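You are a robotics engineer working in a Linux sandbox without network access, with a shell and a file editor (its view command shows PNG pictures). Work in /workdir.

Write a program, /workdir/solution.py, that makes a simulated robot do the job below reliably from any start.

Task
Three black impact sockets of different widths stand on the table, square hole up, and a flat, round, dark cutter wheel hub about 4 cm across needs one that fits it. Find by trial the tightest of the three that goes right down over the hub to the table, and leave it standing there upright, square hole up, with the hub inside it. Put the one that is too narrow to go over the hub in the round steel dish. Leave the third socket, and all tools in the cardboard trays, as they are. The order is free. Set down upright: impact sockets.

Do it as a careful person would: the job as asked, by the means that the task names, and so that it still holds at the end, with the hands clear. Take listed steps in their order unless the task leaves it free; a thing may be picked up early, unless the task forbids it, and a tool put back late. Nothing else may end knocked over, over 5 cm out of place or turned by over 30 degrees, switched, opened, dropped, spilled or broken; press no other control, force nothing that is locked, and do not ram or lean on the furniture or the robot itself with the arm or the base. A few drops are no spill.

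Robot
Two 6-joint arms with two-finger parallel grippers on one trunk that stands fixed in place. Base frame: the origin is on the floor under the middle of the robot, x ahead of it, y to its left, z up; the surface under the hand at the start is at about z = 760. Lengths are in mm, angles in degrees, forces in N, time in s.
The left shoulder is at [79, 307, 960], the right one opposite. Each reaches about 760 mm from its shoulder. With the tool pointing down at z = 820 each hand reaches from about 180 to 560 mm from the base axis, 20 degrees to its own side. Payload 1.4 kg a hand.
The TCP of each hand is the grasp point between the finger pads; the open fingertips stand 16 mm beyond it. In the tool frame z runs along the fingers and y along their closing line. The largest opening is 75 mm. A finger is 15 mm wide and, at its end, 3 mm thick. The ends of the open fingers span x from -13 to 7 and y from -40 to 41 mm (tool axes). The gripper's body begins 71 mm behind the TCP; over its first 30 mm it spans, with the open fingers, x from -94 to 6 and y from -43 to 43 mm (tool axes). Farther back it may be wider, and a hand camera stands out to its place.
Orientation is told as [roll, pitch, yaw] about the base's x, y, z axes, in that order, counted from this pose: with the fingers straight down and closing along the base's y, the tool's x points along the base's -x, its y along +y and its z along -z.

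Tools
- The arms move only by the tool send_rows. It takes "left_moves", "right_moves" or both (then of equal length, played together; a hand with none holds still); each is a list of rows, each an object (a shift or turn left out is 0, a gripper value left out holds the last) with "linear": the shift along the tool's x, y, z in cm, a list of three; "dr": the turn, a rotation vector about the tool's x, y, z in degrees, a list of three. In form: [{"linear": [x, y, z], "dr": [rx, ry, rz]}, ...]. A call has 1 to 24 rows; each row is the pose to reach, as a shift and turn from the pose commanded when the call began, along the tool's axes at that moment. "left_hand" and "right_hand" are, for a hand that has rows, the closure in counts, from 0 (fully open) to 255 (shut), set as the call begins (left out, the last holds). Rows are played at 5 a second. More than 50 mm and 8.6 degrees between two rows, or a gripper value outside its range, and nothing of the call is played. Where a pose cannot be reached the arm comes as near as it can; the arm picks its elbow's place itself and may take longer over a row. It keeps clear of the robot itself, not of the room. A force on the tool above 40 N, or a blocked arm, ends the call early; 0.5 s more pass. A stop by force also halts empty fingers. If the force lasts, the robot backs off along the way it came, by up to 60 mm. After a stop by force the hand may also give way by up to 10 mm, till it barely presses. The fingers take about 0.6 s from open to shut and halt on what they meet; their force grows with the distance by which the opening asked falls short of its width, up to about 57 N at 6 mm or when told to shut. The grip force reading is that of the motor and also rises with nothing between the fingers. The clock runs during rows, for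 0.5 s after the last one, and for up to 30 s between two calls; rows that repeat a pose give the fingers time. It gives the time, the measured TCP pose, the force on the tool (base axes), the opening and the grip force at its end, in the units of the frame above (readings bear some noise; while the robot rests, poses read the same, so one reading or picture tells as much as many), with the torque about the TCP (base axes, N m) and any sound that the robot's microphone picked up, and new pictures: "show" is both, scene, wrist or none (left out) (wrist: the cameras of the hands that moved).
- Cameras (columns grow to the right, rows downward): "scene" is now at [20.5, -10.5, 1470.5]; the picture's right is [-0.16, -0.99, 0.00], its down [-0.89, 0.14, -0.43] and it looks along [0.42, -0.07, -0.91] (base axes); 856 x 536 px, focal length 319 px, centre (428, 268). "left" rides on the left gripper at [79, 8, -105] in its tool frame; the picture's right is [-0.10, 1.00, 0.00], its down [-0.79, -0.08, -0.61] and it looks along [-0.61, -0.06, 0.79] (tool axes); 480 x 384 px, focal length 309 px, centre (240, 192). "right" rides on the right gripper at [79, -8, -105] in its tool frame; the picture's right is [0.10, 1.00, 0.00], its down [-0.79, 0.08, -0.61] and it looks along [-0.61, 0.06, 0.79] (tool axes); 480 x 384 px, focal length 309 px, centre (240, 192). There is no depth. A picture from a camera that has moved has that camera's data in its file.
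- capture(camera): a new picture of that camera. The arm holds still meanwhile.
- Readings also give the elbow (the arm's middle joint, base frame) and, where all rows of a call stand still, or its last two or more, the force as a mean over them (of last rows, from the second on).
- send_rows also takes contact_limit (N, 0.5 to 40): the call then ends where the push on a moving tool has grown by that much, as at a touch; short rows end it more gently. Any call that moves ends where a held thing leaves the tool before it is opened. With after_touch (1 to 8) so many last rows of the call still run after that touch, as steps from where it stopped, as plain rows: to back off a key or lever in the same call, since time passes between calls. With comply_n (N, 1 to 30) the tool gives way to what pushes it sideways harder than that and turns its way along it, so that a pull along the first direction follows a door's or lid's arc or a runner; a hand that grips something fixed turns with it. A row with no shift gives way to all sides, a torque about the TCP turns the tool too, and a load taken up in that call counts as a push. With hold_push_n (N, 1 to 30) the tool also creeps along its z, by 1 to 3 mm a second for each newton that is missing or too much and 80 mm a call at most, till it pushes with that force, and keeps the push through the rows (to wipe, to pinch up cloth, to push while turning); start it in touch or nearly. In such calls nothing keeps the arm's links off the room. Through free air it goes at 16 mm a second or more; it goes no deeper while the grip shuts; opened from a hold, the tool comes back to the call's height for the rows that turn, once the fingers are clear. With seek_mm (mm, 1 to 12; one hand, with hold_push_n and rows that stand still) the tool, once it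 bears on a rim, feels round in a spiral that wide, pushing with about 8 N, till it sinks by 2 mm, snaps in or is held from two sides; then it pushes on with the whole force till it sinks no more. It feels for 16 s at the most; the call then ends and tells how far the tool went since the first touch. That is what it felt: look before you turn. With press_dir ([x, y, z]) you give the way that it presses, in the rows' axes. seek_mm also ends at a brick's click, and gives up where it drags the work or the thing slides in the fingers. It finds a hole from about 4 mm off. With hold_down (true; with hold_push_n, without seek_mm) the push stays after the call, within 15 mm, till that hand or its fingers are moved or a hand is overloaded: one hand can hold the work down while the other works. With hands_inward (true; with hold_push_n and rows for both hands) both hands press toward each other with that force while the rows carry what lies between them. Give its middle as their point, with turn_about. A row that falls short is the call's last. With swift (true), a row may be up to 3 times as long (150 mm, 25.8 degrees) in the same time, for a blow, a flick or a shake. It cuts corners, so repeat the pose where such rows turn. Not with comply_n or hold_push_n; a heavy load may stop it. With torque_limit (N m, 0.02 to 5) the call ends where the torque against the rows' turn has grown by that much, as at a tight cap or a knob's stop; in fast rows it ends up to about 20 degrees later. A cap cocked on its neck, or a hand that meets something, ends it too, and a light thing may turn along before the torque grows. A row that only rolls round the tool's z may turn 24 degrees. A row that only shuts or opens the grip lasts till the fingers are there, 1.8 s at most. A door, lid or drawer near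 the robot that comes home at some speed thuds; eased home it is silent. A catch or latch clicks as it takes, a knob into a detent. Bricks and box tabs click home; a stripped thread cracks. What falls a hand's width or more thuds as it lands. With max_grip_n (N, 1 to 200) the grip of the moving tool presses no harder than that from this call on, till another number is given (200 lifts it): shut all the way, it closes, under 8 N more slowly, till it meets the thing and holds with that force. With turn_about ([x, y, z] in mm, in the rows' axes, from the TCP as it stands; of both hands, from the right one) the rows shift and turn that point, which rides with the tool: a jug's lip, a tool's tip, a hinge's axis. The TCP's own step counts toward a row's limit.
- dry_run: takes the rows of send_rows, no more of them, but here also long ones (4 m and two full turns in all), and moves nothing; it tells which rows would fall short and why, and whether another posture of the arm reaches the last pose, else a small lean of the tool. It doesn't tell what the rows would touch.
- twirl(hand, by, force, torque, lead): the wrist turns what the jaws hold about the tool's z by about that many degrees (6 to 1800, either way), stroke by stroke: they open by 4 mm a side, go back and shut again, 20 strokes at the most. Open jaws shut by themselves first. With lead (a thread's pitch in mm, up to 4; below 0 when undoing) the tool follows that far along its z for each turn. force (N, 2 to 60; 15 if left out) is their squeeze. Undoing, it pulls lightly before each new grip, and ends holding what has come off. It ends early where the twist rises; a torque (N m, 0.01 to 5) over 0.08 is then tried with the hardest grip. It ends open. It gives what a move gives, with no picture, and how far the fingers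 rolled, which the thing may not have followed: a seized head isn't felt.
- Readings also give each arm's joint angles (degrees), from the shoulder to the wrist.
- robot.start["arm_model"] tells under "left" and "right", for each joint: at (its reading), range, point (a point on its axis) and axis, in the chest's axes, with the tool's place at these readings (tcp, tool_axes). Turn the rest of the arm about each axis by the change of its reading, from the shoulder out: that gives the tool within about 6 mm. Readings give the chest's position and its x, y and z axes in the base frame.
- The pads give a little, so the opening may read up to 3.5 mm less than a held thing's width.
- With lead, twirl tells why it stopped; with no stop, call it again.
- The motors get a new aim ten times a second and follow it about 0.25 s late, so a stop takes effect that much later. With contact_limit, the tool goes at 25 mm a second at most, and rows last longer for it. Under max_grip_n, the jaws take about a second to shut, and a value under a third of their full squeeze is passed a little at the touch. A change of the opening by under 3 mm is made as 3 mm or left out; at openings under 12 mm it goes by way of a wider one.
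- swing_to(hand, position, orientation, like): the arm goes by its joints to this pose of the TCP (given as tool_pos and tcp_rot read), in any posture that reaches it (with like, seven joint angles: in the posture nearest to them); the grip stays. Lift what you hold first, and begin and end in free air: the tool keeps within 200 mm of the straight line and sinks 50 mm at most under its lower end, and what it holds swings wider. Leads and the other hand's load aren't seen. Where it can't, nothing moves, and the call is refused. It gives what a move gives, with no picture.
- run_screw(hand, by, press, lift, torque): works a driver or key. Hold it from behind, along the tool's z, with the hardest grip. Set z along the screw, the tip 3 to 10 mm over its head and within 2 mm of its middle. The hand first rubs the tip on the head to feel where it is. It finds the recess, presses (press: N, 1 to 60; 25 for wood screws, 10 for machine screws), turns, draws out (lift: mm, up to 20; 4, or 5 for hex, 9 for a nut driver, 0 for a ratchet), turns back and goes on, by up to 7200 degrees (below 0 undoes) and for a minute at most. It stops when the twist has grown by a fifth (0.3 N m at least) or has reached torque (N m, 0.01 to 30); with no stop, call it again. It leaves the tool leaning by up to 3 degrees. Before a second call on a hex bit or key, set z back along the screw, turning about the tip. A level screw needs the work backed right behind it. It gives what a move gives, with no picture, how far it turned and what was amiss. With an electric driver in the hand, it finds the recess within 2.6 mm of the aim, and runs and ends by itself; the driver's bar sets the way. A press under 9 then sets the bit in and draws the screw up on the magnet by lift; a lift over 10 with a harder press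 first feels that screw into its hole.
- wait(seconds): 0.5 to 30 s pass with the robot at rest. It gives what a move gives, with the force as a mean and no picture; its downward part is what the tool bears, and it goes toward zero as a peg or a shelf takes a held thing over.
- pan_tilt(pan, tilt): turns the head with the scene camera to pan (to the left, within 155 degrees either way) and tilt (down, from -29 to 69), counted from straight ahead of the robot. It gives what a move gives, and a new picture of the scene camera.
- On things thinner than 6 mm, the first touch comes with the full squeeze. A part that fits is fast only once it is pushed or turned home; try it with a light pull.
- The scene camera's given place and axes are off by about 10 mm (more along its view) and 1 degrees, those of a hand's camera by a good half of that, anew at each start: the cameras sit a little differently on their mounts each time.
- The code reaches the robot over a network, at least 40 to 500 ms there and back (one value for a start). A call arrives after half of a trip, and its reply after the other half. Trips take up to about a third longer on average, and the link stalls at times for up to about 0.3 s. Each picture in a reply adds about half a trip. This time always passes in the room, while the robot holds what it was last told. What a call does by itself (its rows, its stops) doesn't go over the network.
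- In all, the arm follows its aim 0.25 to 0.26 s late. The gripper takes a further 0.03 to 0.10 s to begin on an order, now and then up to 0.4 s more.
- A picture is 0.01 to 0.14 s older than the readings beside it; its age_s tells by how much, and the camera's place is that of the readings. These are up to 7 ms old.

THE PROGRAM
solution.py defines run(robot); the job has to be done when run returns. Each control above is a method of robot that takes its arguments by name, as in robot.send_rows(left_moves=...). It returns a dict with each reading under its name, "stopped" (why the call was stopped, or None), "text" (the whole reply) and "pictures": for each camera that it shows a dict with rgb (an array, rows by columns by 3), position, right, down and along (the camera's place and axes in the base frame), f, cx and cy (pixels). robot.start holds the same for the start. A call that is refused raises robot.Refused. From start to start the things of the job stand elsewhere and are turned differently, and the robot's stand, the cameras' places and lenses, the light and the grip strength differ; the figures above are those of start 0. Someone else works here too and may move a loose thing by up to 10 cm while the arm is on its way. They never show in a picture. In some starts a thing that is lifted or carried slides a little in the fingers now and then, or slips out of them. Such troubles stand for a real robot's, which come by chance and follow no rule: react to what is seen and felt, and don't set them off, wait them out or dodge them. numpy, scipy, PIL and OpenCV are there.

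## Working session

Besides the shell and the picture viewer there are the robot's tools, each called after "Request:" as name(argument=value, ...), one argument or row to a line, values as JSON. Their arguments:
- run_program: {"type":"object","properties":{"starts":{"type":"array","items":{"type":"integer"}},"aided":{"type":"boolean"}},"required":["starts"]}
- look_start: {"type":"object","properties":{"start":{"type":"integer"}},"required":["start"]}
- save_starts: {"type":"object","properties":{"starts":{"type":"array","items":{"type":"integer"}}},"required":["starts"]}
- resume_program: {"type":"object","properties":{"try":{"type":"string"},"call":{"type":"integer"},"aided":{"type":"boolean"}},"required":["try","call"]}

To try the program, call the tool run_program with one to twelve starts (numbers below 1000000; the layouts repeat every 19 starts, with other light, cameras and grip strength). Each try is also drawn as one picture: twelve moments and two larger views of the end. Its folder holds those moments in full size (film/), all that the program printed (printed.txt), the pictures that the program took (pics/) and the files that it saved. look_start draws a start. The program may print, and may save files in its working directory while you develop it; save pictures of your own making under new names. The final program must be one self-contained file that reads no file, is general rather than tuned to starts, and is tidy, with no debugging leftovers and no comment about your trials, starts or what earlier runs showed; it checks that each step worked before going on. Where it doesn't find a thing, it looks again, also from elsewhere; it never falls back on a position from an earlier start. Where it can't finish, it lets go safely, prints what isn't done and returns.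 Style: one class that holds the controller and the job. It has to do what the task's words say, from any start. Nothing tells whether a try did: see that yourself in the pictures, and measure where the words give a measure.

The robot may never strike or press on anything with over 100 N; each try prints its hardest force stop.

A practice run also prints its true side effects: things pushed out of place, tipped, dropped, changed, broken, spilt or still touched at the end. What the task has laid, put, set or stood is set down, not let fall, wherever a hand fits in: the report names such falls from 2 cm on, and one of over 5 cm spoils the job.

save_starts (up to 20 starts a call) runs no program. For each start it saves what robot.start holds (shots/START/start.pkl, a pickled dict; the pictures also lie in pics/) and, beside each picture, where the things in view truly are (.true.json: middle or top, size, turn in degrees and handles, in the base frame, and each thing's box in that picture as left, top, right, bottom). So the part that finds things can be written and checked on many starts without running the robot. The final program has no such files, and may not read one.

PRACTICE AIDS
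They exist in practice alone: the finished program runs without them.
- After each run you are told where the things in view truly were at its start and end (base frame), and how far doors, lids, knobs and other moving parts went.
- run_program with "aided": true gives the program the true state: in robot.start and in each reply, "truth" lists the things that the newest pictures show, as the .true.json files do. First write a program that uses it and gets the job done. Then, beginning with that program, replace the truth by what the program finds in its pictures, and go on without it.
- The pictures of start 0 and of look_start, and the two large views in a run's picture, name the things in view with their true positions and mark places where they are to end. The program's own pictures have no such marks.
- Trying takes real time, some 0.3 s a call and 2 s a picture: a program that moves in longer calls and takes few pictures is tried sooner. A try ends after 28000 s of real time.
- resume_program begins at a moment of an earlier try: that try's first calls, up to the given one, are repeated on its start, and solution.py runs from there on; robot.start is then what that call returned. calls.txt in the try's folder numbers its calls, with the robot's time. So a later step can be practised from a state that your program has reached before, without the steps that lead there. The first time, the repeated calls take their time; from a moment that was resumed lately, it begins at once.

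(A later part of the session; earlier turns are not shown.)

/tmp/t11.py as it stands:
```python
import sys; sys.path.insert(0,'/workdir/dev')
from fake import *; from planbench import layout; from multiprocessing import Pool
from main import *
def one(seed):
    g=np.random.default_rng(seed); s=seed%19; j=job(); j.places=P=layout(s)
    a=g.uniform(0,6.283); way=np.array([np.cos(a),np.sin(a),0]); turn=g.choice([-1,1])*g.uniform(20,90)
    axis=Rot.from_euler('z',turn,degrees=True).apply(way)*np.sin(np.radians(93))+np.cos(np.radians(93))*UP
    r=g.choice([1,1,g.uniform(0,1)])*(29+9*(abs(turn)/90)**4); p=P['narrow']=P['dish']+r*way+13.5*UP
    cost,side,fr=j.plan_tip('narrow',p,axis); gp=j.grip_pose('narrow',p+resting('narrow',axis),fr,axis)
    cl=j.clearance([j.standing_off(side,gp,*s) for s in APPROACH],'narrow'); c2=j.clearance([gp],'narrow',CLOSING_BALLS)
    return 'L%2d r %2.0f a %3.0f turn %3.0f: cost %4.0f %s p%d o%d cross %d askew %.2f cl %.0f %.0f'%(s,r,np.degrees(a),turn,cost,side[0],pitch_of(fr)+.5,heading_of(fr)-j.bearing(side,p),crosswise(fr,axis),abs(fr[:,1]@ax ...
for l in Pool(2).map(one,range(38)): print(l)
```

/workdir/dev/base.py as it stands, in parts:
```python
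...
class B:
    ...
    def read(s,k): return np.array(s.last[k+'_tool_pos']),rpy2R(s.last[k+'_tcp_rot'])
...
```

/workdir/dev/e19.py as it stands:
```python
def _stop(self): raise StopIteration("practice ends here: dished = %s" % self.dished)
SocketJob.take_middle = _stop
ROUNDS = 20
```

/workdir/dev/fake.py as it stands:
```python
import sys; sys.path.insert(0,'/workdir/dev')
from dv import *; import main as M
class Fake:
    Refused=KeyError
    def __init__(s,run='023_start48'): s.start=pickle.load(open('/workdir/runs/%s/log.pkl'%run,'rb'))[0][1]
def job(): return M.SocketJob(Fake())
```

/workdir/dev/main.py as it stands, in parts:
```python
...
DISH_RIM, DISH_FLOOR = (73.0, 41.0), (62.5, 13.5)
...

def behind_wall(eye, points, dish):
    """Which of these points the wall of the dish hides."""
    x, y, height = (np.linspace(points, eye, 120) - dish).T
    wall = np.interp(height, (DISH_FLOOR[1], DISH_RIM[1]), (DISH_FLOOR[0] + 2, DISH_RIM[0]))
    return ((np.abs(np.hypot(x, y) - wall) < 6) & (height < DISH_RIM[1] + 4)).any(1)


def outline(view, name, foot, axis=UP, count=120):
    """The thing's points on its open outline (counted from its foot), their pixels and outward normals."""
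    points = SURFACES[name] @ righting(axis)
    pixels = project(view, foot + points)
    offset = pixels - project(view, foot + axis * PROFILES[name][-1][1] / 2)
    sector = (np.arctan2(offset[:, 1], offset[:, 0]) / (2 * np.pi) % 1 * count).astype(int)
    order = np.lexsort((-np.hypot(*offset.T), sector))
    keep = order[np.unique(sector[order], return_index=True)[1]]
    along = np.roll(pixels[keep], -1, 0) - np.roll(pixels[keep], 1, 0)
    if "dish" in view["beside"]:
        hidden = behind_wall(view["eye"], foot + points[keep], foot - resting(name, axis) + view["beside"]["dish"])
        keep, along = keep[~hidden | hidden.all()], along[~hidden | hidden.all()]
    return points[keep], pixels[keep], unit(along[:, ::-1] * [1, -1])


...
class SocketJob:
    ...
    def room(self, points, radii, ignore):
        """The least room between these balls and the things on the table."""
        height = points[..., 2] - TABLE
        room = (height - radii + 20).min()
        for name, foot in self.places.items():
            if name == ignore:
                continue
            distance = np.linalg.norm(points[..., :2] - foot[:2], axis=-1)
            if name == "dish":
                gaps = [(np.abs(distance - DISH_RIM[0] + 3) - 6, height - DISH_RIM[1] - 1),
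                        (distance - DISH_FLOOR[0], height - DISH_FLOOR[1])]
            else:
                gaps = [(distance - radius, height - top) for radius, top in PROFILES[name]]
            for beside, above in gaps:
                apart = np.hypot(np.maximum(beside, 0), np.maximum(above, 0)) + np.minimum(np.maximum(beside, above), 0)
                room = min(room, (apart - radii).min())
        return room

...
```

```bash
cd /workdir; python - <<'EOF'
s=open('/workdir/dev/main.py').read()
a='''                gaps = [(np.abs(distance - DISH_RIM[0] + 3) - 6, height - DISH_RIM[1] - 1),
'''
assert a in s
s=s.replace(a,'''                within = wall_radius(height) - 2 - distance
                gaps = [(np.maximum(within, distance - DISH_RIM[0] - 3), height - DISH_RIM[1] - 1),
''')
a=s[s.index("def behind_wall"):s.index("def outline")]
s=s.replace(a,'''def wall_radius(height):
    return np.interp(height, (DISH_FLOOR[1], DISH_RIM[1]), (DISH_FLOOR[0] + 2, DISH_RIM[0]))


def behind_wall(eye, points, dish):
    """Which of these points the wall of the dish hides."""
    x, y, height = (np.linspace(points, eye, 120) - dish).T
    return ((np.abs(np.hypot(x, y) - wall_radius(height)) < 6) & (height < DISH_RIM[1] + 4)).any(1)


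''')
open('/workdir/dev/main.py','w').write(s)
EOF
OMP_NUM_THREADS=1 python /tmp/t11.py; (cat dev/main.py dev/wrap.py dev/e19.py; echo "ORIG={80:'055_start79',104.4:'055_start81',99.8:'055_start82'}; STATE={'too_narrow':True}") > solution.py; python -c "import solution"
```

```text
L 0 r 29 a 229 turn  23: cost  326 r p45 o60 cross 0 askew 0.27 cl 3 11
L 1 r 28 a 184 turn  30: cost  317 r p45 o20 cross 0 askew 0.25 cl 3 10
L 2 r 34 a  94 turn -77: cost 1432 r p45 o-20 cross 0 askew 0.42 cl -4 -1
L 3 r 34 a  31 turn -76: cost  595 r p30 o20 cross 1 askew 0.99 cl 1 5
L 4 r 37 a 339 turn  88: cost  749 r p30 o-20 cross 1 askew 0.99 cl -1 3
L 5 r  9 a 290 turn -56: cost  164 r p52 o50 cross 0 askew 0.04 cl 10 12
L 6 r 30 a 194 turn  46: cost  382 r p45 o10 cross 0 askew 0.46 cl 3 9
L 7 r  7 a 225 turn  74: cost  269 r p52 o90 cross 0 askew 0.50 cl 12 12
L 8 r 23 a 118 turn -42: cost  476 r p45 o-20 cross 1 askew 1.00 cl 5 11
L 9 r 31 a 313 turn  62: cost  525 r p30 o90 cross 1 askew 0.99 cl 4 9
L10 r 34 a 344 turn -78: cost  577 r p30 o-9 cross 1 askew 0.99 cl 2 6
L11 r 31 a  46 turn  62: cost  812 r p30 o20 cross 1 askew 1.00 cl -1 3
L12 r  5 a  90 turn  33: cost  166 r p52 o-60 cross 0 askew 0.06 cl 11 12
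L13 r  9 a 311 turn  77: cost  388 l p52 o-20 cross 1 askew 1.00 cl 13 13
L14 r 32 a 299 turn  69: cost  584 r p30 o90 cross 1 askew 0.99 cl 2 8
L15 r  1 a 249 turn  44: cost  381 r p52 o10 cross 1 askew 1.00 cl 13 13
L16 r 29 a 204 turn  27: cost  314 r p45 o29 cross 0 askew 0.15 cl 3 7
L17 r 31 a 304 turn -59: cost  632 r p45 o90 cross 0 askew 0.37 cl -1 4
L18 r  2 a 144 turn -40: cost  165 r p52 o-80 cross 0 askew 0.06 cl 12 12
L 0 r  2 a 151 turn -39: cost  161 r p52 o-70 cross 0 askew 0.04 cl 12 12
L 1 r 29 a 101 turn -29: cost  355 r p45 o-90 cross 0 askew 0.37 cl 3 11
L 2 r 32 a 281 turn -70: cost  984 r p52 o50 cross 0 askew 0.42 cl -3 2
L 3 r 29 a 132 turn  26: cost  326 l p45 o10 cross 0 askew 0.22 cl 3 9
L 4 r 29 a 250 turn -29: cost  328 r p45 o50 cross 0 askew 0.21 cl 3 8
L 5 r 31 a 119 turn  60: cost  443 l p52 o20 cross 0 askew 0.54 cl 2 7
L 6 r 29 a  58 turn  35: cost  566 r p52 o50 cross 0 askew 0.33 cl 6 10
L 7 r 29 a 177 turn  25: cost  313 r p45 o10 cross 0 askew 0.20 cl 3 9
L 8 r 29 a 251 turn -28: cost  370 r p52 o60 cross 0 askew 0.25 cl 2 9
L 9 r  1 a 307 turn -74: cost  152 r p52 o30 cross 0 askew 0.06 cl 12 12
L10 r 30 a  18 turn  56: cost  808 r p52 o40 cross 0 askew 0.55 cl 0 5
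L11 r 29 a  85 turn  26: cost  340 r p45 o-80 cross 0 askew 0.13 cl 2 7
L12 r 32 a 325 turn -67: cost  712 r p30 o-20 cross 1 askew 1.00 cl -1 4
L13 r 30 a  58 turn  46: cost  599 l p52 o-50 cross 0 askew 0.28 cl 0 5
L14 r 36 a 160 turn -84: cost  476 r p30 o-20 cross 1 askew 1.00 cl 4 9
L15 r 19 a   1 turn -37: cost  446 r p52 o40 cross 1 askew 1.00 cl 6 11
L16 r 36 a 122 turn  85: cost  483 r p30 o-80 cross 1 askew 1.00 cl 5 9
L17 r 35 a  65 turn -83: cost  593 r p30 o60 cross 1 askew 0.99 cl 2 6
L18 r 29 a 253 turn  25: cost  337 r p45 o79 cross 0 askew 0.26 cl 3 10
```

Request:
resume_program(
  try="055_start81",
  call=107,
  aided=true,
)

```text
start 81: the program ran to its end; ended at 532 s after 339 calls; force stops 0; side effects: socket tipped; picture: runs/059_start81/film.png
truly, at the start (base frame, mm): large impact socket middle [490.0, 120.0, 788.0], turned -90.0 degrees; cutter wheel hub middle [450.0, 0.0, 767.0], turned -90.0 degrees; loose impact socket middle [510.0, -100.0, 788.0], turned -90.0 degrees; dish top [460.0, -250.0, 774.0], turned -90.0 degrees; giant impact socket middle [450.0, 270.0, 802.0], turned -90.0 degrees; steel parts dish middle [460.0, -250.0, 781.0], turned -90.0 degrees; coin middle [580.0, -190.0, 761.0], turned -90.0 degrees; lot ticket middle [630.0, -280.0, 760.0], turned -90.0 degrees; steel bench block middle [620.0, 300.0, 771.0], turned -90.0 degrees; steel flat bar middle [400.0, -570.0, 764.0], turned -90.0 degrees
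truly, at the end (base frame, mm): large impact socket middle [490.0, 120.0, 788.0], turned -90.0 degrees; cutter wheel hub middle [450.0, 0.0, 767.0], turned -90.0 degrees; loose impact socket middle [489.0, -233.0, 799.0], turned 17.0 degrees; dish top [460.0, -250.0, 774.0], turned -90.0 degrees; giant impact socket middle [450.0, 270.0, 802.0], turned -90.0 degrees; steel flat bar middle [400.0, -570.0, 764.0], turned -90.0 degrees; steel parts dish middle [460.0, -250.0, 781.0], turned -90.0 degrees; vice jaw middle [325.0, -760.0, 830.0], slid to 0.0 (shut 0.0, open 80.0); steel bench block middle [620.0, 300.0, 771.0], turned -90.0 degrees; oily rag middle [619.0, -533.0, 761.0], its own corners [[501.0, -413.0, 761.0], [500.0, -651.0, 761.0], [733.0, -656.0, 761.0], [740.0, -416.0, 761.0]], 100% lying open; lot ticket middle [630.0, -280.0, 760.0], turned -90.0 degrees; chrome socket middle [700.0, 440.0, 780.0], turned -90.0 degrees; coin middle [580.0, -190.0, 761.0], turned -90.0 degrees
truly, parts that move: vice jaw slides from 0 (shut) to 80 (open) mm: 0 at the start, 0 to 0 on the way, 0 at the end; pliers handle turns from 0 (shut) to 32 (open) degrees: 1.2 at the start, 0.8 to 1.2 on the way, 0.8 at the end; spray bottle trigger turns from 0 (shut) to 20 (open) degrees: -0 at the start, -0 to -0 on the way, -0 at the end
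Starting over: the narrow socket is not where it was
Starting over: the narrow socket is not where it was
Starting over: the narrow socket is not where it was
Starting over: the narrow socket is not where it was
Starting over: the narrow socket is not where it was
Starting over: the narrow socket is not where it was
Starting over: the narrow socket is not where it was
Starting over: the narrow socket is not where it was
Starting over: the narrow socket is not where it was
Starting over: the narrow socket is not where it was
practice ends here: dished = False
```

Request:
resume_program(
  try="055_start82",
  call=102,
  aided=true,
)

```text
start 82: the program ran to its end; ended at 494 s after 297 calls; force stops 0; side effects: socket tipped; picture: runs/060_start82/film.png
truly, at the start (base frame, mm): large impact socket middle [590.0, 270.0, 788.0], turned -90.0 degrees; cutter wheel hub middle [550.0, 150.0, 767.0], turned -90.0 degrees; loose impact socket middle [610.0, 50.0, 788.0], turned -90.0 degrees; dish top [560.0, -100.0, 774.0], turned -90.0 degrees; giant impact socket middle [550.0, 420.0, 802.0], turned -90.0 degrees; steel parts dish middle [560.0, -100.0, 781.0], turned -90.0 degrees
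truly, at the end (base frame, mm): large impact socket middle [590.0, 270.0, 788.0], turned -90.0 degrees; cutter wheel hub middle [550.0, 150.0, 767.0], turned -90.0 degrees; loose impact socket middle [592.0, -107.0, 798.0], turned 179.0 degrees; dish top [560.0, -100.0, 774.0], turned -90.0 degrees; giant impact socket middle [550.0, 420.0, 802.0], turned -90.0 degrees; vice jaw middle [425.0, -610.0, 830.0], slid to 0.0 (shut 0.0, open 80.0); vice screw bar middle [351.0, -610.0, 806.0], turned to 0.0 degrees (shut 0.0, open 200.0); steel flat bar middle [500.0, -420.0, 764.0], turned -90.0 degrees; oil sprayer trigger middle [673.0, -630.0, 985.0], turned to -0.0 degrees (shut 0.0, open 20.0)
truly, parts that move: vice jaw slides from 0 (shut) to 80 (open) mm: 0 at the start, 0 to 0 on the way, 0 at the end; vice screw bar turns from 0 (shut) to 200 (open) degrees: 0 at the start, 0 to 0 on the way, 0 at the end; oil sprayer trigger turns from 0 (shut) to 20 (open) degrees: -0 at the start, -0 to -0 on the way, -0 at the end
Starting over: the narrow socket is not where it was
Starting over: the narrow socket is not where it was
Starting over: the narrow socket is not where it was
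Starting over: the narrow socket is not where it was
Starting over: the narrow socket is not where it was
Starting over: the narrow socket is not where it was
Starting over: the narrow socket is not where it was
Starting over: the narrow socket is not where it was
Starting over: the narrow socket is not where it was
Starting over: the narrow socket is not where it was
practice ends here: dished = False
```

```bash
cd /workdir && cp dev/main_v12.py solution.py && wc -l solution.py dev/main.py && diff dev/main_v12.py dev/main.py; ls runs | tail -20
```

```text
  1095 solution.py
  1114 dev/main.py
  2209 total
41a42
> CLOSING_BALLS = np.vstack([HAND_BALLS[HAND_BALLS[:, 3] < 6] * [1, part, 1, 1] for part in (0.85, 0.7)])
45a47
> SNUG_CLOSURE = 41  # leaves just room for the narrow socket
180a183,186
> def wall_radius(height):
>     return np.interp(height, (DISH_FLOOR[1], DISH_RIM[1]), (DISH_FLOOR[0] + 2, DISH_RIM[0]))
> 
> 
184,185c190
<     wall = np.interp(height, (DISH_FLOOR[1], DISH_RIM[1]), (DISH_FLOOR[0] + 2, DISH_RIM[0]))
<     return ((np.abs(np.hypot(x, y) - wall) < 6) & (height < DISH_RIM[1] + 4)).any(1)
---
>     return ((np.abs(np.hypot(x, y) - wall_radius(height)) < 6) & (height < DISH_RIM[1] + 4)).any(1)
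268a274,285
> def dish_candidates(view, name, dish):
>     """The socket's likeliest places in the dish, whose reflections blur its outline. Upright, it shows a black hole."""
>     places = grid(dish + DISH_FLOOR[1] * UP, (38, 38, 0), (2, 2, 1))
>     places = places[np.linalg.norm(flat(places - dish), axis=1) < 39]
>     hole = sample(view, project(view, places[:, None] + grid(SOCKET_HEIGHT * UP, (5, 5, 0), (5, 5, 1)))).mean(1)
>     found = []
>     for axis, credit in [(UP, 0.66 - hole / 50)] + [(axis, 0.32) for axis in cone(LYING_TILT, 16)]:
>         merits = shape_merits(view, name, places + resting(name, axis), axis) + credit
>         found.append((merits.max(), places[merits.argmax()], axis))
>     return found
> 
> 
572,576c589,590
<         if name == "narrow" and "dish" in places:
<             inside = grid(places["dish"] + DISH_FLOOR[1] * UP, (36, 36, 0), (2, 2, 1))
<             merits = shape_merits(view, name, inside)
<             hole = sample(view, project(view, inside[:, None] + grid(SOCKET_HEIGHT * UP, (5, 5, 0), (5, 5, 1))))
<             options.append((merits.max() + 0.4, inside[(merits - hole.mean(1) / 50).argmax()], UP))
---
>         if name == "narrow" and "dish" in places and len(axes) == 1:
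>             options += dish_candidates(view, name, places["dish"])
644c658,659
<                 gaps = [(np.abs(distance - DISH_RIM[0] + 3) - 6, height - DISH_RIM[1] - 1),
---
>                 within = wall_radius(height) - 2 - distance
>                 gaps = [(np.maximum(within, distance - DISH_RIM[0] - 3), height - DISH_RIM[1] - 1),
690c705,706
<         crowding = max(0.0, 22 - self.clearance([self.standing_off(side, grip, *step) for step in APPROACH], name))
---
>         coming = self.clearance([self.standing_off(side, grip, *step) for step in APPROACH], name)
>         crowding = max(0.0, 22 - min(coming, self.clearance([grip], name, CLOSING_BALLS)))
694c710
<         return 0.15 * crowding ** 2 + 25 * max(0.0, crowding - 19) + 120 * max(0.0, crowding - 22) + 35 * hidden
---
>         return 0.15 * crowding ** 2 + 25 * max(0.0, crowding - 15) + 120 * max(0.0, crowding - 22) + 35 * hidden
820a837
>         crowded = axis[2] > 0.7 and self.clearance([self.grip_pose(name, place, frame)], name) < 16
821a839,840
>             if number == 1 and crowded and name == "narrow":
>                 self.fingers(side, SNUG_CLOSURE)
050_start215
050_start216
050_start217
050_start218
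050_start219
050_start220
050_start221
051_start220
052_start220
053_start220
054_start220
055_start79
055_start80
055_start81
055_start82
056_start79
057_start81
058_start82
059_start81
060_start82
```

```bash
cd /workdir && cat dev/main_v12.py | sed -n 1,520p
```

```text
"""Tries impact sockets on a cutter wheel hub, from the narrowest up.

The one that stays on top of the hub goes into the steel dish; the next one is
left standing over the hub. Lengths are in mm, angles in degrees, forces in N.
"""
import cv2
import numpy as np
from scipy.spatial.transform import Rotation as Rot

UP = np.array([0.0, 0.0, 1.0])
TABLE = 760.0

# The parts, as (radius, height) from the foot up.
PROFILES = {
    "narrow": [(23.5, 0), (24.75, 1.2), (24.75, 28.6), (22.65, 31.3), (22.65, 54.3), (20.7, 56)],
    "middle": [(29.0, 0), (30, 1.1), (30, 25.8), (29.1, 31.2), (29.1, 54.2), (27.3, 56)],
    "wide": [(51, 0), (52, 1), (52, 48), (27, 58), (27, 82), (25, 84)],
    "hub": [(18.6, 0), (19.5, 1.2), (19.5, 2.7), (17.6, 7.2), (19.5, 11.8), (19.5, 13.1), (18.4, 14.5)],
}
RADIUS = {"narrow": 25.0, "middle": 30.0, "wide": 52.0, "hub": 20.0, "dish": 76.0}
HUB_HEIGHT, SOCKET_HEIGHT = 14.0, 56.0
LYING_TILT = 93.0
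DISH_RIM, DISH_FLOOR = (73.0, 41.0), (62.5, 13.5)
WEIGHT = {"narrow": 5.5, "middle": 8.4}
GRIP_HEIGHT = {"narrow": 38.0, "middle": 34.0}
PITCHES, BEST_PITCH, FLATTEST_WORK = (26, 32, 38, 44, 48, 52, 55, 58, 61, 64, 67), 44, 55

# The robot. Points are in the tool frame.
SIDES = {"left": 1, "right": -1}
JOINTS = [0, 1, 3, 4, 5, 6]
STIFFNESS = np.array([80.0, 80, 80, 12, 12, 12])  # N m / rad
FRICTION = np.array([0.1, 0, 0.5, 0.35, 0.05, 0.05])  # as the joints' lag
REACH_FRICTION = np.array([0, 1.65, 0, 0, 0, 0])  # the lag that each metre of reach adds
EASY_ELBOW, STRAIGHTEST_ELBOW = 48.0, 32.0  # between these the readings grow loose and slow
NEAREST_REACH = 295.0
FINGERS_DOWN = np.diag([-1.0, 1.0, -1.0])
PAD_MIDDLE = np.array([0.0, 0.0, -2.0])
FINGER_OUTLINE = np.array([(5.1, 44.2, -8), (4.9, 40.1, 16), (4.9, 37.4, 16), (-6.9, 37.5, 16), (-27.4, 37.5, -10)])
HAND_BALLS = np.array([(x, s * y, z, r) for s in (1, -1) for x, y, z, r in [
    (2, 39, 13, 3), (-6, 39, 13, 3), (1, 41, -6, 5), (-18, 41, -6, 5), (-3, 46, -30, 9),
    (-8, 54, -60, 14), (-8, 25, -75, 14), (45, 0, -115, 20), (85, 8, -113, 32), (-50, 0, -105, 46)]], float)

ROUNDS = 30
LOW_CARRY = 14
APPROACH = [(75, 48), (40, 25), (12, 8), (0, 0)]  # (back, up) from the grip
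# The socket comes down short of the hub, near rim low, and hooks it: (ahead, height over the hub, lean).
HOVER_AHEAD, HOVER_LEAN = -4.0, 7.0
HOOK = [(-4, 0, 7), (-1, -1, 7), (3, -2, 7), (1.5, -7, 3.5), (0, -12, 0)]
SURVEYS = [(0, 55, 440), (20, 50, 520), (-20, 50, 520)]  # pan, tilt, y of the parked hands


def unit(vectors):
    return vectors / np.maximum(np.linalg.norm(vectors, axis=-1, keepdims=True), 1e-9)


def flat(vector):
    return vector * [1, 1, 0]


def span(vector):
    """Horizontal length."""
    return float(np.hypot(vector[0], vector[1]))


def tilt_of(axis):
    return float(np.degrees(np.arccos(np.clip(axis[2], -1, 1))))


def righting(axis):
    """The smallest rotation that sets this axis upright."""
    return Rot.from_rotvec(unit(np.cross(axis, UP) + [1e-7, 0, 0]) * np.radians(tilt_of(axis))).as_matrix()


def resting(name, axis):
    """The way from a thing's place on the table, below its middle, to its foot."""
    half = PROFILES[name][-1][1] / 2
    return (half * abs(axis[2]) + RADIUS[name] * span(axis)) * UP - half * axis


def tool_frame(heading, pitch):
    """The tool's axes, with the fingers raised by pitch from straight down toward heading."""
    return Rot.from_euler("yz", [-pitch, heading], degrees=True).as_matrix() @ FINGERS_DOWN


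def heading_of(frame):
    return float(np.degrees(np.arctan2(-frame[0, 1], frame[1, 1])))


def pitch_of(frame):
    return 180 - tilt_of(frame[:, 2])


def crosswise(frame, axis):
    """Whether the fingers close on the two ends of a socket with this axis."""
    return abs(frame[:, 1] @ axis) > 0.8


def awkwardness(frame, axis):
    """The cost of this hold on a lying socket: only a flat hand that comes from its top can turn it upright."""
    askew = abs(frame[:, 1] @ axis)
    if span(axis) < 0.7:
        return 0.0
    if crosswise(frame, axis):
        return 220 + 4000 * (1 - askew) if askew > 0.98 else np.inf
    detour = 300 if axis @ frame[:, 2] > 0 else 150 * (pitch_of(frame) < 44)
    return detour + 400 * askew ** 2 if askew < 0.55 else np.inf


def strain(angles):
    """By how much the elbow is straighter than is easy."""
    return max(0.0, EASY_ELBOW - angles[2])


def between(start, end, parts):
    """Poses at these parts of the straight way from one (position, frame) to another."""
    turn = Rot.from_matrix(end[1] @ start[1].T).as_rotvec()
    return [(start[0] + part * (end[0] - start[0]), Rot.from_rotvec(part * turn).as_matrix() @ start[1])
            for part in parts]


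def grid(centre, spans, steps):
    ranges = [np.arange(-int(a / b), int(a / b) + 1) * b for a, b in zip(spans, steps)]
    return centre + np.stack(np.meshgrid(*ranges, indexing="ij"), -1).reshape(-1, 3)


def circle(radius, phi):
    return radius * np.column_stack([np.cos(phi), np.sin(phi), 0 * phi])


def cone(tilt, count):
    """Axes that are tilted by so much, to all sides."""
    phi = np.linspace(0, 2 * np.pi, count, endpoint=False)
    return list(circle(np.sin(np.radians(tilt)), phi) + np.cos(np.radians(tilt)) * UP)


def surface(profile):
    """Points about 1 mm apart on the solid of revolution with this profile."""
    corners = np.array(profile, float)
    rings = [np.linspace(a, b, int(np.linalg.norm(b - a)) + 1, endpoint=False) for a, b in zip(corners, corners[1:])]
    radius, height = np.vstack(rings + [corners[-1:]]).T
    phi = np.linspace(0, 2 * np.pi, 180, endpoint=False)[:, None]
    return np.stack([radius * np.cos(phi), radius * np.sin(phi), height + 0 * phi], -1).reshape(-1, 3)


SURFACES = {name: surface(profile) for name, profile in PROFILES.items()}
FALLEN = cone(17, 6) + cone(LYING_TILT, 16) + [-UP]
# What the scene camera looks for, in turn: (thing, least merit, axes). From afar a socket's ends look alike.
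SEARCHES = [("dish", 0.48, [UP]), ("wide", 0.65, [UP]), ("middle", 0.72, [UP]), ("narrow", 0.8, [UP]),
            ("middle", 0.65, FALLEN[:14] + [-UP]), ("narrow", 0.65, FALLEN[:14] + [-UP]), ("hub", 0.82, [UP])]


def make_view(picture):
    """A picture's brightness and thin bright lines, with its camera.
    "beside" may be set to the ways from the thing that is sought to the things round it."""
    rgb = np.asarray(picture["rgb"], np.float32)
    grey = cv2.GaussianBlur(0.5 * (rgb.max(2) + rgb.mean(2)), (0, 0), 0.6)
    ridges = np.clip(cv2.morphologyEx(grey, cv2.MORPH_TOPHAT, np.ones((5, 5))) / 20, 0, 1)
    return {"grey": grey, "shine": cv2.GaussianBlur(ridges, (0, 0), 0.9), "beside": {},
            "eye": np.array(picture["position"], float),
            "axes": Rot.from_matrix([picture["right"], picture["down"], picture["along"]]).as_matrix(),
            "f": picture["f"], "centre": np.array([picture["cx"], picture["cy"]]) - 0.5}


def project(view, points):
    local = (points - view["eye"]) @ view["axes"].T
    return view["f"] * local[..., :2] / np.maximum(local[..., 2:], 1.0) + view["centre"]


def sample(view, pixels, layer="grey"):
    """Values at a table of pixels; NaN outside the picture and where it is hidden."""
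    return np.vstack([cv2.remap(view[layer], part.astype(np.float32), None, cv2.INTER_LINEAR, borderValue=np.nan)
                      for part in np.array_split(pixels, len(pixels) // 30000 + 1)])


def hide(view, polygon):
    """The view with this polygon blanked out."""
    mask = cv2.fillPoly(np.zeros(view["grey"].shape, np.uint8), [np.round(polygon).astype(np.int32)], 1)
    return dict(view, grey=np.where(mask > 0, np.float32(np.nan), view["grey"]))


def behind_wall(eye, points, dish):
    """Which of these points the wall of the dish hides."""
    x, y, height = (np.linspace(points, eye, 120) - dish).T
    wall = np.interp(height, (DISH_FLOOR[1], DISH_RIM[1]), (DISH_FLOOR[0] + 2, DISH_RIM[0]))
    return ((np.abs(np.hypot(x, y) - wall) < 6) & (height < DISH_RIM[1] + 4)).any(1)


def outline(view, name, foot, axis=UP, count=120):
    """The thing's points on its open outline (counted from its foot), their pixels and outward normals."""
    points = SURFACES[name] @ righting(axis)
    pixels = project(view, foot + points)
    offset = pixels - project(view, foot + axis * PROFILES[name][-1][1] / 2)
    sector = (np.arctan2(offset[:, 1], offset[:, 0]) / (2 * np.pi) % 1 * count).astype(int)
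    order = np.lexsort((-np.hypot(*offset.T), sector))
    keep = order[np.unique(sector[order], return_index=True)[1]]
    along = np.roll(pixels[keep], -1, 0) - np.roll(pixels[keep], 1, 0)
    if "dish" in view["beside"]:
        hidden = behind_wall(view["eye"], foot + points[keep], foot - resting(name, axis) + view["beside"]["dish"])
        keep, along = keep[~hidden | hidden.all()], along[~hidden | hidden.all()]
    return points[keep], pixels[keep], unit(along[:, ::-1] * [1, -1])


def edge_merits(view, pixels, normals, gap):
    outer, inner = sample(view, pixels + gap * normals), sample(view, pixels - gap * normals)
    return np.clip(2.5 * (outer - inner) / (outer + inner + 20), -0.3, 1)


def shape_merits(view, name, feet, axis=UP, gap=1.5, dark=90):
    """How well a dark thing of this shape explains the picture at each of these neighbouring places."""
    points, _, normals = outline(view, name, feet.mean(0), axis, 48)
    pixels = project(view, feet[:, None] + points)
    middle = pixels.mean(1, keepdims=True)
    body = np.fmax(sample(view, 0.75 * pixels + 0.25 * middle), sample(view, 0.35 * pixels + 0.65 * middle))
    merits = edge_merits(view, pixels, normals, gap) - np.nan_to_num(np.clip((body - dark) / 60, 0, 1))
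    return np.nansum(merits, 1) / np.maximum(np.isfinite(merits).sum(1), 0.7 * len(points))


def shine_merits(view, feet):
    """How well the picture shows the dish's two shiny rings, with smooth ground beside them."""
    away = np.arctan2(*(feet.mean(0) - view["eye"])[1::-1])

    def shine(radius, height, arc=np.pi, count=48):
        ring = circle(radius, away + np.linspace(-arc, arc, count, endpoint=False)) + height * UP
        return np.nan_to_num(sample(view, project(view, feet[:, None] + ring), "shine")).mean(1)

    rings = 0.65 * shine(*DISH_RIM) + 0.35 * shine(*DISH_FLOOR, 1.2, 20)
    ground = 0.6 * shine(DISH_RIM[0] + 14, DISH_RIM[1]) + 0.4 * shine(DISH_FLOOR[0] - 14, DISH_FLOOR[1], 1.2, 20)
    return rings - ground


def ring_merits(view, feet, gap):
    """How well the picture shows the edges of the dish's rim and floor."""
    phi, merits = np.linspace(0, 2 * np.pi, 60, endpoint=False), []
    for radius, height in ((DISH_RIM[0] + 1.5, DISH_RIM[1]), (DISH_RIM[0] - 1.5, DISH_RIM[1]), DISH_FLOOR):
        pixels = project(view, feet[:, None] + circle(radius, phi) + height * UP)
        along = gap * unit(np.roll(pixels, 1, 1) - np.roll(pixels, -1, 1))
        across, lengthwise = [np.clip(np.abs(sample(view, pixels + way) - sample(view, pixels - way)) / 25, 0, 1)
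                              for way in (along[..., ::-1] * [1, -1], along)]
        merits.append(np.nansum(across - lengthwise, 1) / np.maximum(np.isfinite(across - lengthwise).sum(1), 15))
    return np.mean(merits, 0)


def peaks(feet, merits, count, apart):
    """The best places that lie at least so far apart."""
    merits, found = merits.copy(), []
    while len(found) < count and merits.max() > -np.inf:
        found.append(feet[merits.argmax()])
        merits[np.linalg.norm(feet - found[-1], axis=1) < apart] = -np.inf
    return found


def candidates(view, name, axis=UP):
    """The likeliest places of the thing on the table, as (merit, place, axis)."""
    def merits(places, gap):
        if name == "dish":
            return shine_merits(view, places)
        return shape_merits(view, name, places + resting(name, axis), axis, gap)

    blocks = grid(np.array([600, 0, TABLE]), (300, 600, 0), (100, 100, 1))
    cells = [grid(block, (48, 48, 0), (4, 4, 1)) for block in blocks]
    found = []
    for place in peaks(np.vstack(cells), np.concatenate([merits(cell, 1.5) for cell in cells]), 6, 40):
        near = grid(place, (4, 4, 0), (1, 1, 1))
        fine = merits(near, 1.0) + (ring_merits(view, near, 1.0) if name == "dish" else 0)
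        found.append((fine.max(), near[fine.argmax()], axis))
    return found


def advanced(view, way):
    """The view with its camera so much farther along its line of sight."""
    return dict(view, eye=view["eye"] + way * view["axes"][2])


def depth_error(view):
    """How much nearer the scene camera is than it is told to be, going by the size of the wide socket."""
    return max(range(-70, 71, 10), key=lambda way: max(found[0] for found in candidates(advanced(view, way), "wide")))


def find_edges(view, pixels, normals, reach, lit=False):
    """For each pixel: the way along its normal to a dark-to-light edge, its contrast, and whether it is in view.
    Where the thing may be lit, an edge that starts from black has less of a lead."""
    steps = np.arange(-reach - 2, reach + 2.1, 0.5)
    tangents = normals[:, ::-1] * [1, -1]
    line = pixels[:, None] + steps[:, None] * normals[:, None]
    values = np.mean([sample(view, line + k * tangents[:, None]) for k in (-1, 0, 1)], 0)
    seen = np.isfinite(values).all(1)
    values = np.nan_to_num(values)
    slope = values[:, 4:] - values[:, :-4]
    before, here, after, steps = slope[:, 1:-3], slope[:, 2:-2], slope[:, 3:-1], steps[4:-4]
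    scale = np.where(np.reshape(lit, (-1, 1)), 12000 / (values[:, 8:] + 1), values[:, :-8] + 25)
    contrast = np.where((here >= before) & (here > after), here / scale, 0)
    best = np.arange(len(pixels)), (contrast * np.exp(-0.5 * (steps / reach) ** 2)).argmax(1)
    curve = np.minimum(before[best] - 2 * here[best] + after[best], -1e-6)
    shift = steps[best[1]] + 0.25 * np.clip((before[best] - after[best]) / curve, -1, 1)
    return shift, np.maximum(contrast[best], 0), seen


def shaded(view, place, pixels, low):
    """Which of these pixels round the thing at place are dark from its shadow, if low, or from a thing beside it."""
    bare = dict(view, beside={})
    for name, way in view["beside"].items():
        if name in PROFILES and (place + way - view["eye"]) @ view["axes"][2] > RADIUS[name] + 30:
            bare = hide(bare, outline(bare, name, place + way, count=40)[1])
    return (sample(view, pixels[None])[0] < 70) & (low | np.isnan(sample(bare, pixels[None])[0]))


def fit(view, name, foot, axis=UP, lean=4.0, rise=30.0, gripped=False, reaches=(9, 6, 4, 3, 2, 2)):
    """Fits the thing's foot and axis to its outline; lean and rise are how far axis and height may be off.
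    A lit top has misleading edges: it counts only where the sides or the foot are hidden."""
    first_foot, first_axis = foot, axis
    stiffness = 1 / np.array([30.0, 30.0, rise, np.radians(lean), np.radians(lean)]) ** 2
    for reach in reaches:
        points, pixels, normals = outline(view, name, foot, axis)
        heights, top = points @ axis, PROFILES[name][-1][1]
        above = heights if axis[2] > 0 else top - heights
        lit = (above > 0.92 * top) & (abs(axis[2]) > 0.8 and not gripped)
        shift, contrast, seen = find_edges(view, pixels, normals, reach, lit & (name != "hub"))
        if gripped:
            seen &= (heights < 24) | (heights > 53)
        elif np.sum(seen & (above < 5)) > 10:
            seen &= ~lit
        sides = righting(axis)[:2]
        moves = [0.1 * way for way in np.eye(3)]
        moves += [0.002 * (np.outer(heights, way) - np.outer(points @ way, axis)) for way in sides]
        slopes = np.column_stack([((project(view, foot + points + move) - pixels) * normals).sum(1) for move in moves])
        slopes /= [0.1, 0.1, 0.1, 0.002, 0.002]
        drift, step = np.r_[foot - first_foot, sides @ (axis - first_axis)], np.zeros(5)
        for width in np.geomspace(reach, 0.5, 6):
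            weight = 4 * seen * np.minimum(2 * contrast, 1) ** 2 / (1 + ((shift - slopes @ step) / width) ** 2) ** 2
            normal = slopes.T @ (weight[:, None] * slopes) + np.diag(stiffness)
            step = np.linalg.solve(normal, slopes.T @ (weight * shift) - stiffness * drift)
        foot, axis = foot + step[:3], unit(axis + step[3:] @ sides)
    misses = np.where(contrast > 0.15, np.abs(shift - slopes @ step), np.inf)
    low = (points[:, 2] < top / 2 * axis[2] - 5) & (span(axis) > 0.7)
    seen &= (misses < 0.9) | ~shaded(view, foot - resting(name, axis), pixels + 2 * normals, low)
    misses, count = misses[seen], max(seen.sum(), 1)
    return {"foot": foot, "axis": axis, "outline": pixels, "agreed": np.sum(misses < 0.9),
            "support": np.sum(misses < 0.9) / count, "match": np.exp(-(misses / 0.5) ** 2).sum() / count,
            "spread": float(np.sqrt(np.trace(np.linalg.inv(normal)[:3, :3])))}


def credible(found):
    return found["support"] > 0.62 and found["agreed"] >= 18


def locate(view, name, foot, spans, axis=UP, **options):
    """The best fit of the thing within so far of foot, or None where the picture does not bear it out."""
    cells = [grid(cell, (12, 12, spans[2]), (4, 4, 2.5))
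             for cell in grid(foot, (spans[0], spans[1], 0), (28, 28, 1))]
    merits = np.concatenate([shape_merits(view, name, cell, axis, 3.0, 170) for cell in cells])
    fits = [fit(view, name, start, axis, **options) for start in peaks(np.vstack(cells), merits, 5, 7)]
    best = max(fits, key=lambda found: found["agreed"] * found["support"] ** 2)
    return best if credible(best) else None


def mount_error(view):
    """The shift of the fingertips from where this view (in the tool frame) expects them, or None."""
    edges = list(zip(FINGER_OUTLINE, FINGER_OUTLINE[1:], (10, 2, 4, 6)))
    points = np.vstack([np.linspace(a, b, count + 2)[1:-1] for a, b, count in edges])
    ahead = np.vstack([np.tile(0.01 * (b - a), (count, 1)) for a, b, count in edges])
    points, ahead = np.vstack([points, points * [1, -1, 1]]), np.vstack([ahead, ahead * [-1, 1, -1]])
    normals = unit(project(view, points + ahead) - project(view, points))[:, ::-1] * [-1, 1]
    shift = np.zeros(3)
    for spans, steps, gap in (((14, 14, 32), (1, 1, 2), 2.5), ((1.5, 1.5, 3), (0.25, 0.25, 0.5), 1.0)):
        shifts = shift + grid(np.zeros(3), spans, steps) @ view["axes"]
        merits = np.nan_to_num(edge_merits(view, project(view, shifts[:, None] + points), normals, gap)).mean(1)
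        shift = shifts[merits.argmax()]
    return shift if merits.max() > 0.3 else None


class SocketJob:
    """The controller of the two soft arms, and the job. A step that fails raises RuntimeError."""

    def __init__(self, robot):
        self.robot = robot
        self.last = robot.start
        self.arms = {side: self.model_arm(side) for side in SIDES}
        self.scene = None
        self.scene_shift = 0.0
        self.places = {}
        self.hub_home = None
        self.approaches = []  # (side, place, heading) of each try to pick a socket up
        self.side = None
        self.held = None
        self.too_narrow = False
        self.dished = False
        self.seated = False

    # Kinematics

    def model_arm(self, side):
        start = self.robot.start
        model, chest = start["arm_model"][side], np.array(start["chest position"])
        angles = np.array(model["at"])[JOINTS]
        limits = np.array(model["range"], float)[JOINTS] + [3, -3]
        limits[2, 0] = STRAIGHTEST_ELBOW
        position, frame = self.reading(side)
        view = make_view(start["pictures"][side])
        return {"at": angles, "limits": limits, "points": np.array(model["point"])[JOINTS] + chest,
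                "axes": unit(np.array(model["axis"])[JOINTS]), "tcp": np.array(model["tcp"]) + chest,
                "frame": Rot.from_matrix(np.array(model["tool_axes"]).T).as_matrix(),
                "bend": np.eye(3), "levelled": False,  # from the tool's frame as read to its frame as seen
                "bias": np.zeros(3),  # from where the scene camera sees a thing to where this arm finds it
                "goal": angles, "trim": np.zeros(6), "way": np.zeros(6), "load": 0.0, "parked": None,
                "eye": frame.T @ (view["eye"] - position), "optics": view["axes"] @ frame,
                "eye_shift": np.zeros(3), "backdrop": view["grey"]}

    def reading(self, side):
        turn = Rot.from_euler("xyz", self.last[side + "_tcp_rot"], degrees=True).as_matrix()
        return np.array(self.last[side + "_tool_pos"], float), turn @ FINGERS_DOWN

    def pose(self, side):
        position, frame = self.reading(side)
        return position, frame @ self.arms[side]["bend"]

    def forward(self, side, angles):
        """The tool's position, its frame and the Jacobian at these joint angles."""
        arm = self.arms[side]
        turns = Rot.from_rotvec(arm["axes"] * np.radians(angles - arm["at"])[:, None]).as_matrix()
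        frame, origin, points, axes = np.eye(3), np.zeros(3), [], []
        for turn, point, axis in zip(turns, arm["points"], arm["axes"]):
            points.append(frame @ point + origin)
            axes.append(frame @ axis)
            origin, frame = origin + frame @ (point - turn @ point), frame @ turn
        tcp = frame @ arm["tcp"] + origin
        return tcp, frame @ arm["frame"] @ arm["bend"], np.hstack([np.cross(axes, tcp - np.array(points)), axes]).T

    def solve(self, side, pose, angles):
        """Joint angles that come nearest to the pose, and by how much they miss it."""
        scale, (low, high) = np.array([1, 1, 1, 200, 200, 200.0]), self.arms[side]["limits"].T
        for _ in range(25):
            position, frame, jacobian = self.forward(side, angles)
            error = scale * np.r_[pose[0] - position, Rot.from_matrix(pose[1] @ frame.T).as_rotvec()]
            step = np.linalg.lstsq(scale[:, None] * jacobian, error, rcond=1e-3)[0]
            free = ~(((angles <= low) & (step < 0)) | ((angles >= high) & (step > 0)))
            step = np.degrees(np.linalg.lstsq(scale[:, None] * jacobian * free, error, rcond=1e-3)[0])
            if np.abs(step).max() < 0.002:
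                break
            angles = np.clip(angles + step * min(1, 25 / np.abs(step).max()), low, high)
        return angles, np.linalg.norm(error)

    def measured_angles(self, side):
        return np.array(self.last[side + "_joint angles"], float)[JOINTS]

    def goal(self, side):
        return self.forward(side, self.arms[side]["goal"])[:2]

    def joint_way(self, side, pose, stride):
        """Poses on the way to this one when all joints turn evenly, by so many degrees at most."""
        arm = self.arms[side]
        angles = self.solve(side, pose, arm["at"])[0]
        count = int(np.abs(angles - arm["goal"]).max() / stride) + 2
        return [self.forward(side, step)[:2] for step in np.linspace(arm["goal"], angles, count)]

    # Motion

    def move(self, side, pose, load=None, stride=25.0, free=True):
        """Goes straight to the pose, or as near as the arm reaches, in short steps; the load changes on the way."""
        arm = self.arms[side]
        start, before = self.goal(side), arm["load"]
        load = before if load is None else load
        turn = np.degrees(Rot.from_matrix(pose[1] @ start[1].T).magnitude())
        count = int(np.ceil(max(np.linalg.norm(pose[0] - start[0]) / stride, turn / 12, abs(load - before) / 3, 1)))
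        parts = np.arange(1, count + 1) / count
        for part, waypoint in zip(parts, between(start, pose, parts)):
            angles, miss = self.solve(side, waypoint, arm["goal"])
            if miss > 30:
                raise RuntimeError("the %s arm cannot reach that far" % side)
            arm.update(load=before + part * (load - before), parked=None)
            for step in np.linspace(arm["goal"], angles, 2 + int(abs(strain(angles) - strain(arm["goal"])) / 4))[1:]:
                self.aim(side, step, free)

    def aim(self, side, angles, free):
        """Aims past these joint angles by the joints' sag and friction.
        In free air, what the joints still lag is made up for at the next step."""
        arm = self.arms[side]
        ahead = angles - (self.measured_angles(side) if free else arm["goal"])
        arm.update(goal=angles, way=np.where(np.abs(ahead) > 0.2, np.sign(ahead), arm["way"]))
        levers = -self.forward(side, angles)[2][2] / 1000
        sag = np.degrees(levers * arm["load"] / STIFFNESS)
        self.swing(side, angles - sag - arm["trim"] + arm["way"] * (FRICTION + REACH_FRICTION * levers))
        if free:
            arm["trim"] = np.clip(arm["trim"] + 0.5 * (self.measured_angles(side) - angles), -1.5, 1.5)

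    def swing(self, side, angles):
        """One step in joint space: rows would take a loaded arm's sag for a blockage."""
        position, frame, _ = self.forward(side, angles)
        orientation = Rot.from_matrix(frame @ self.arms[side]["bend"].T @ FINGERS_DOWN).as_euler("xyz", degrees=True)
        self.take(side, self.robot.swing_to(hand=side, position=position.tolist(), orientation=orientation.tolist(),
                                            like=np.insert(angles, 2, 0).tolist()))

    def take(self, side, reply):
        """Books a move's reply and checks that it ran through with the socket still in hand."""
        self.last = reply
        if self.held and not self.gripping():
            self.check_grip()
        if reply["stopped"]:
            self.rest(side)
            raise RuntimeError(str(reply["stopped"]))

    def gripping(self):
        return self.last[self.side + "_gripper_width"] > 30 and self.last[self.side + "_grasp_force"] > 10

    def check_grip(self):
        """Lets the fingers settle and checks that they still hold the socket."""
        self.last = self.robot.wait(seconds=0.7)
        if not self.gripping():
            self.held = None
            self.fingers(self.side, 0)
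            self.rest(self.side)
            raise RuntimeError("the socket left the fingers")

    def rest(self, side):
        """Takes the pose that the arm has got to as its goal."""
        arm = self.arms[side]
        arm.update(goal=self.measured_angles(side), trim=np.zeros(6), way=np.zeros(6),
                   load=arm["load"] if self.held else 0.0)

    def fingers(self, side, closure):
        rows = [{"linear": [0, 0, 0], "dr": [0, 0, 0]}] * 5
```

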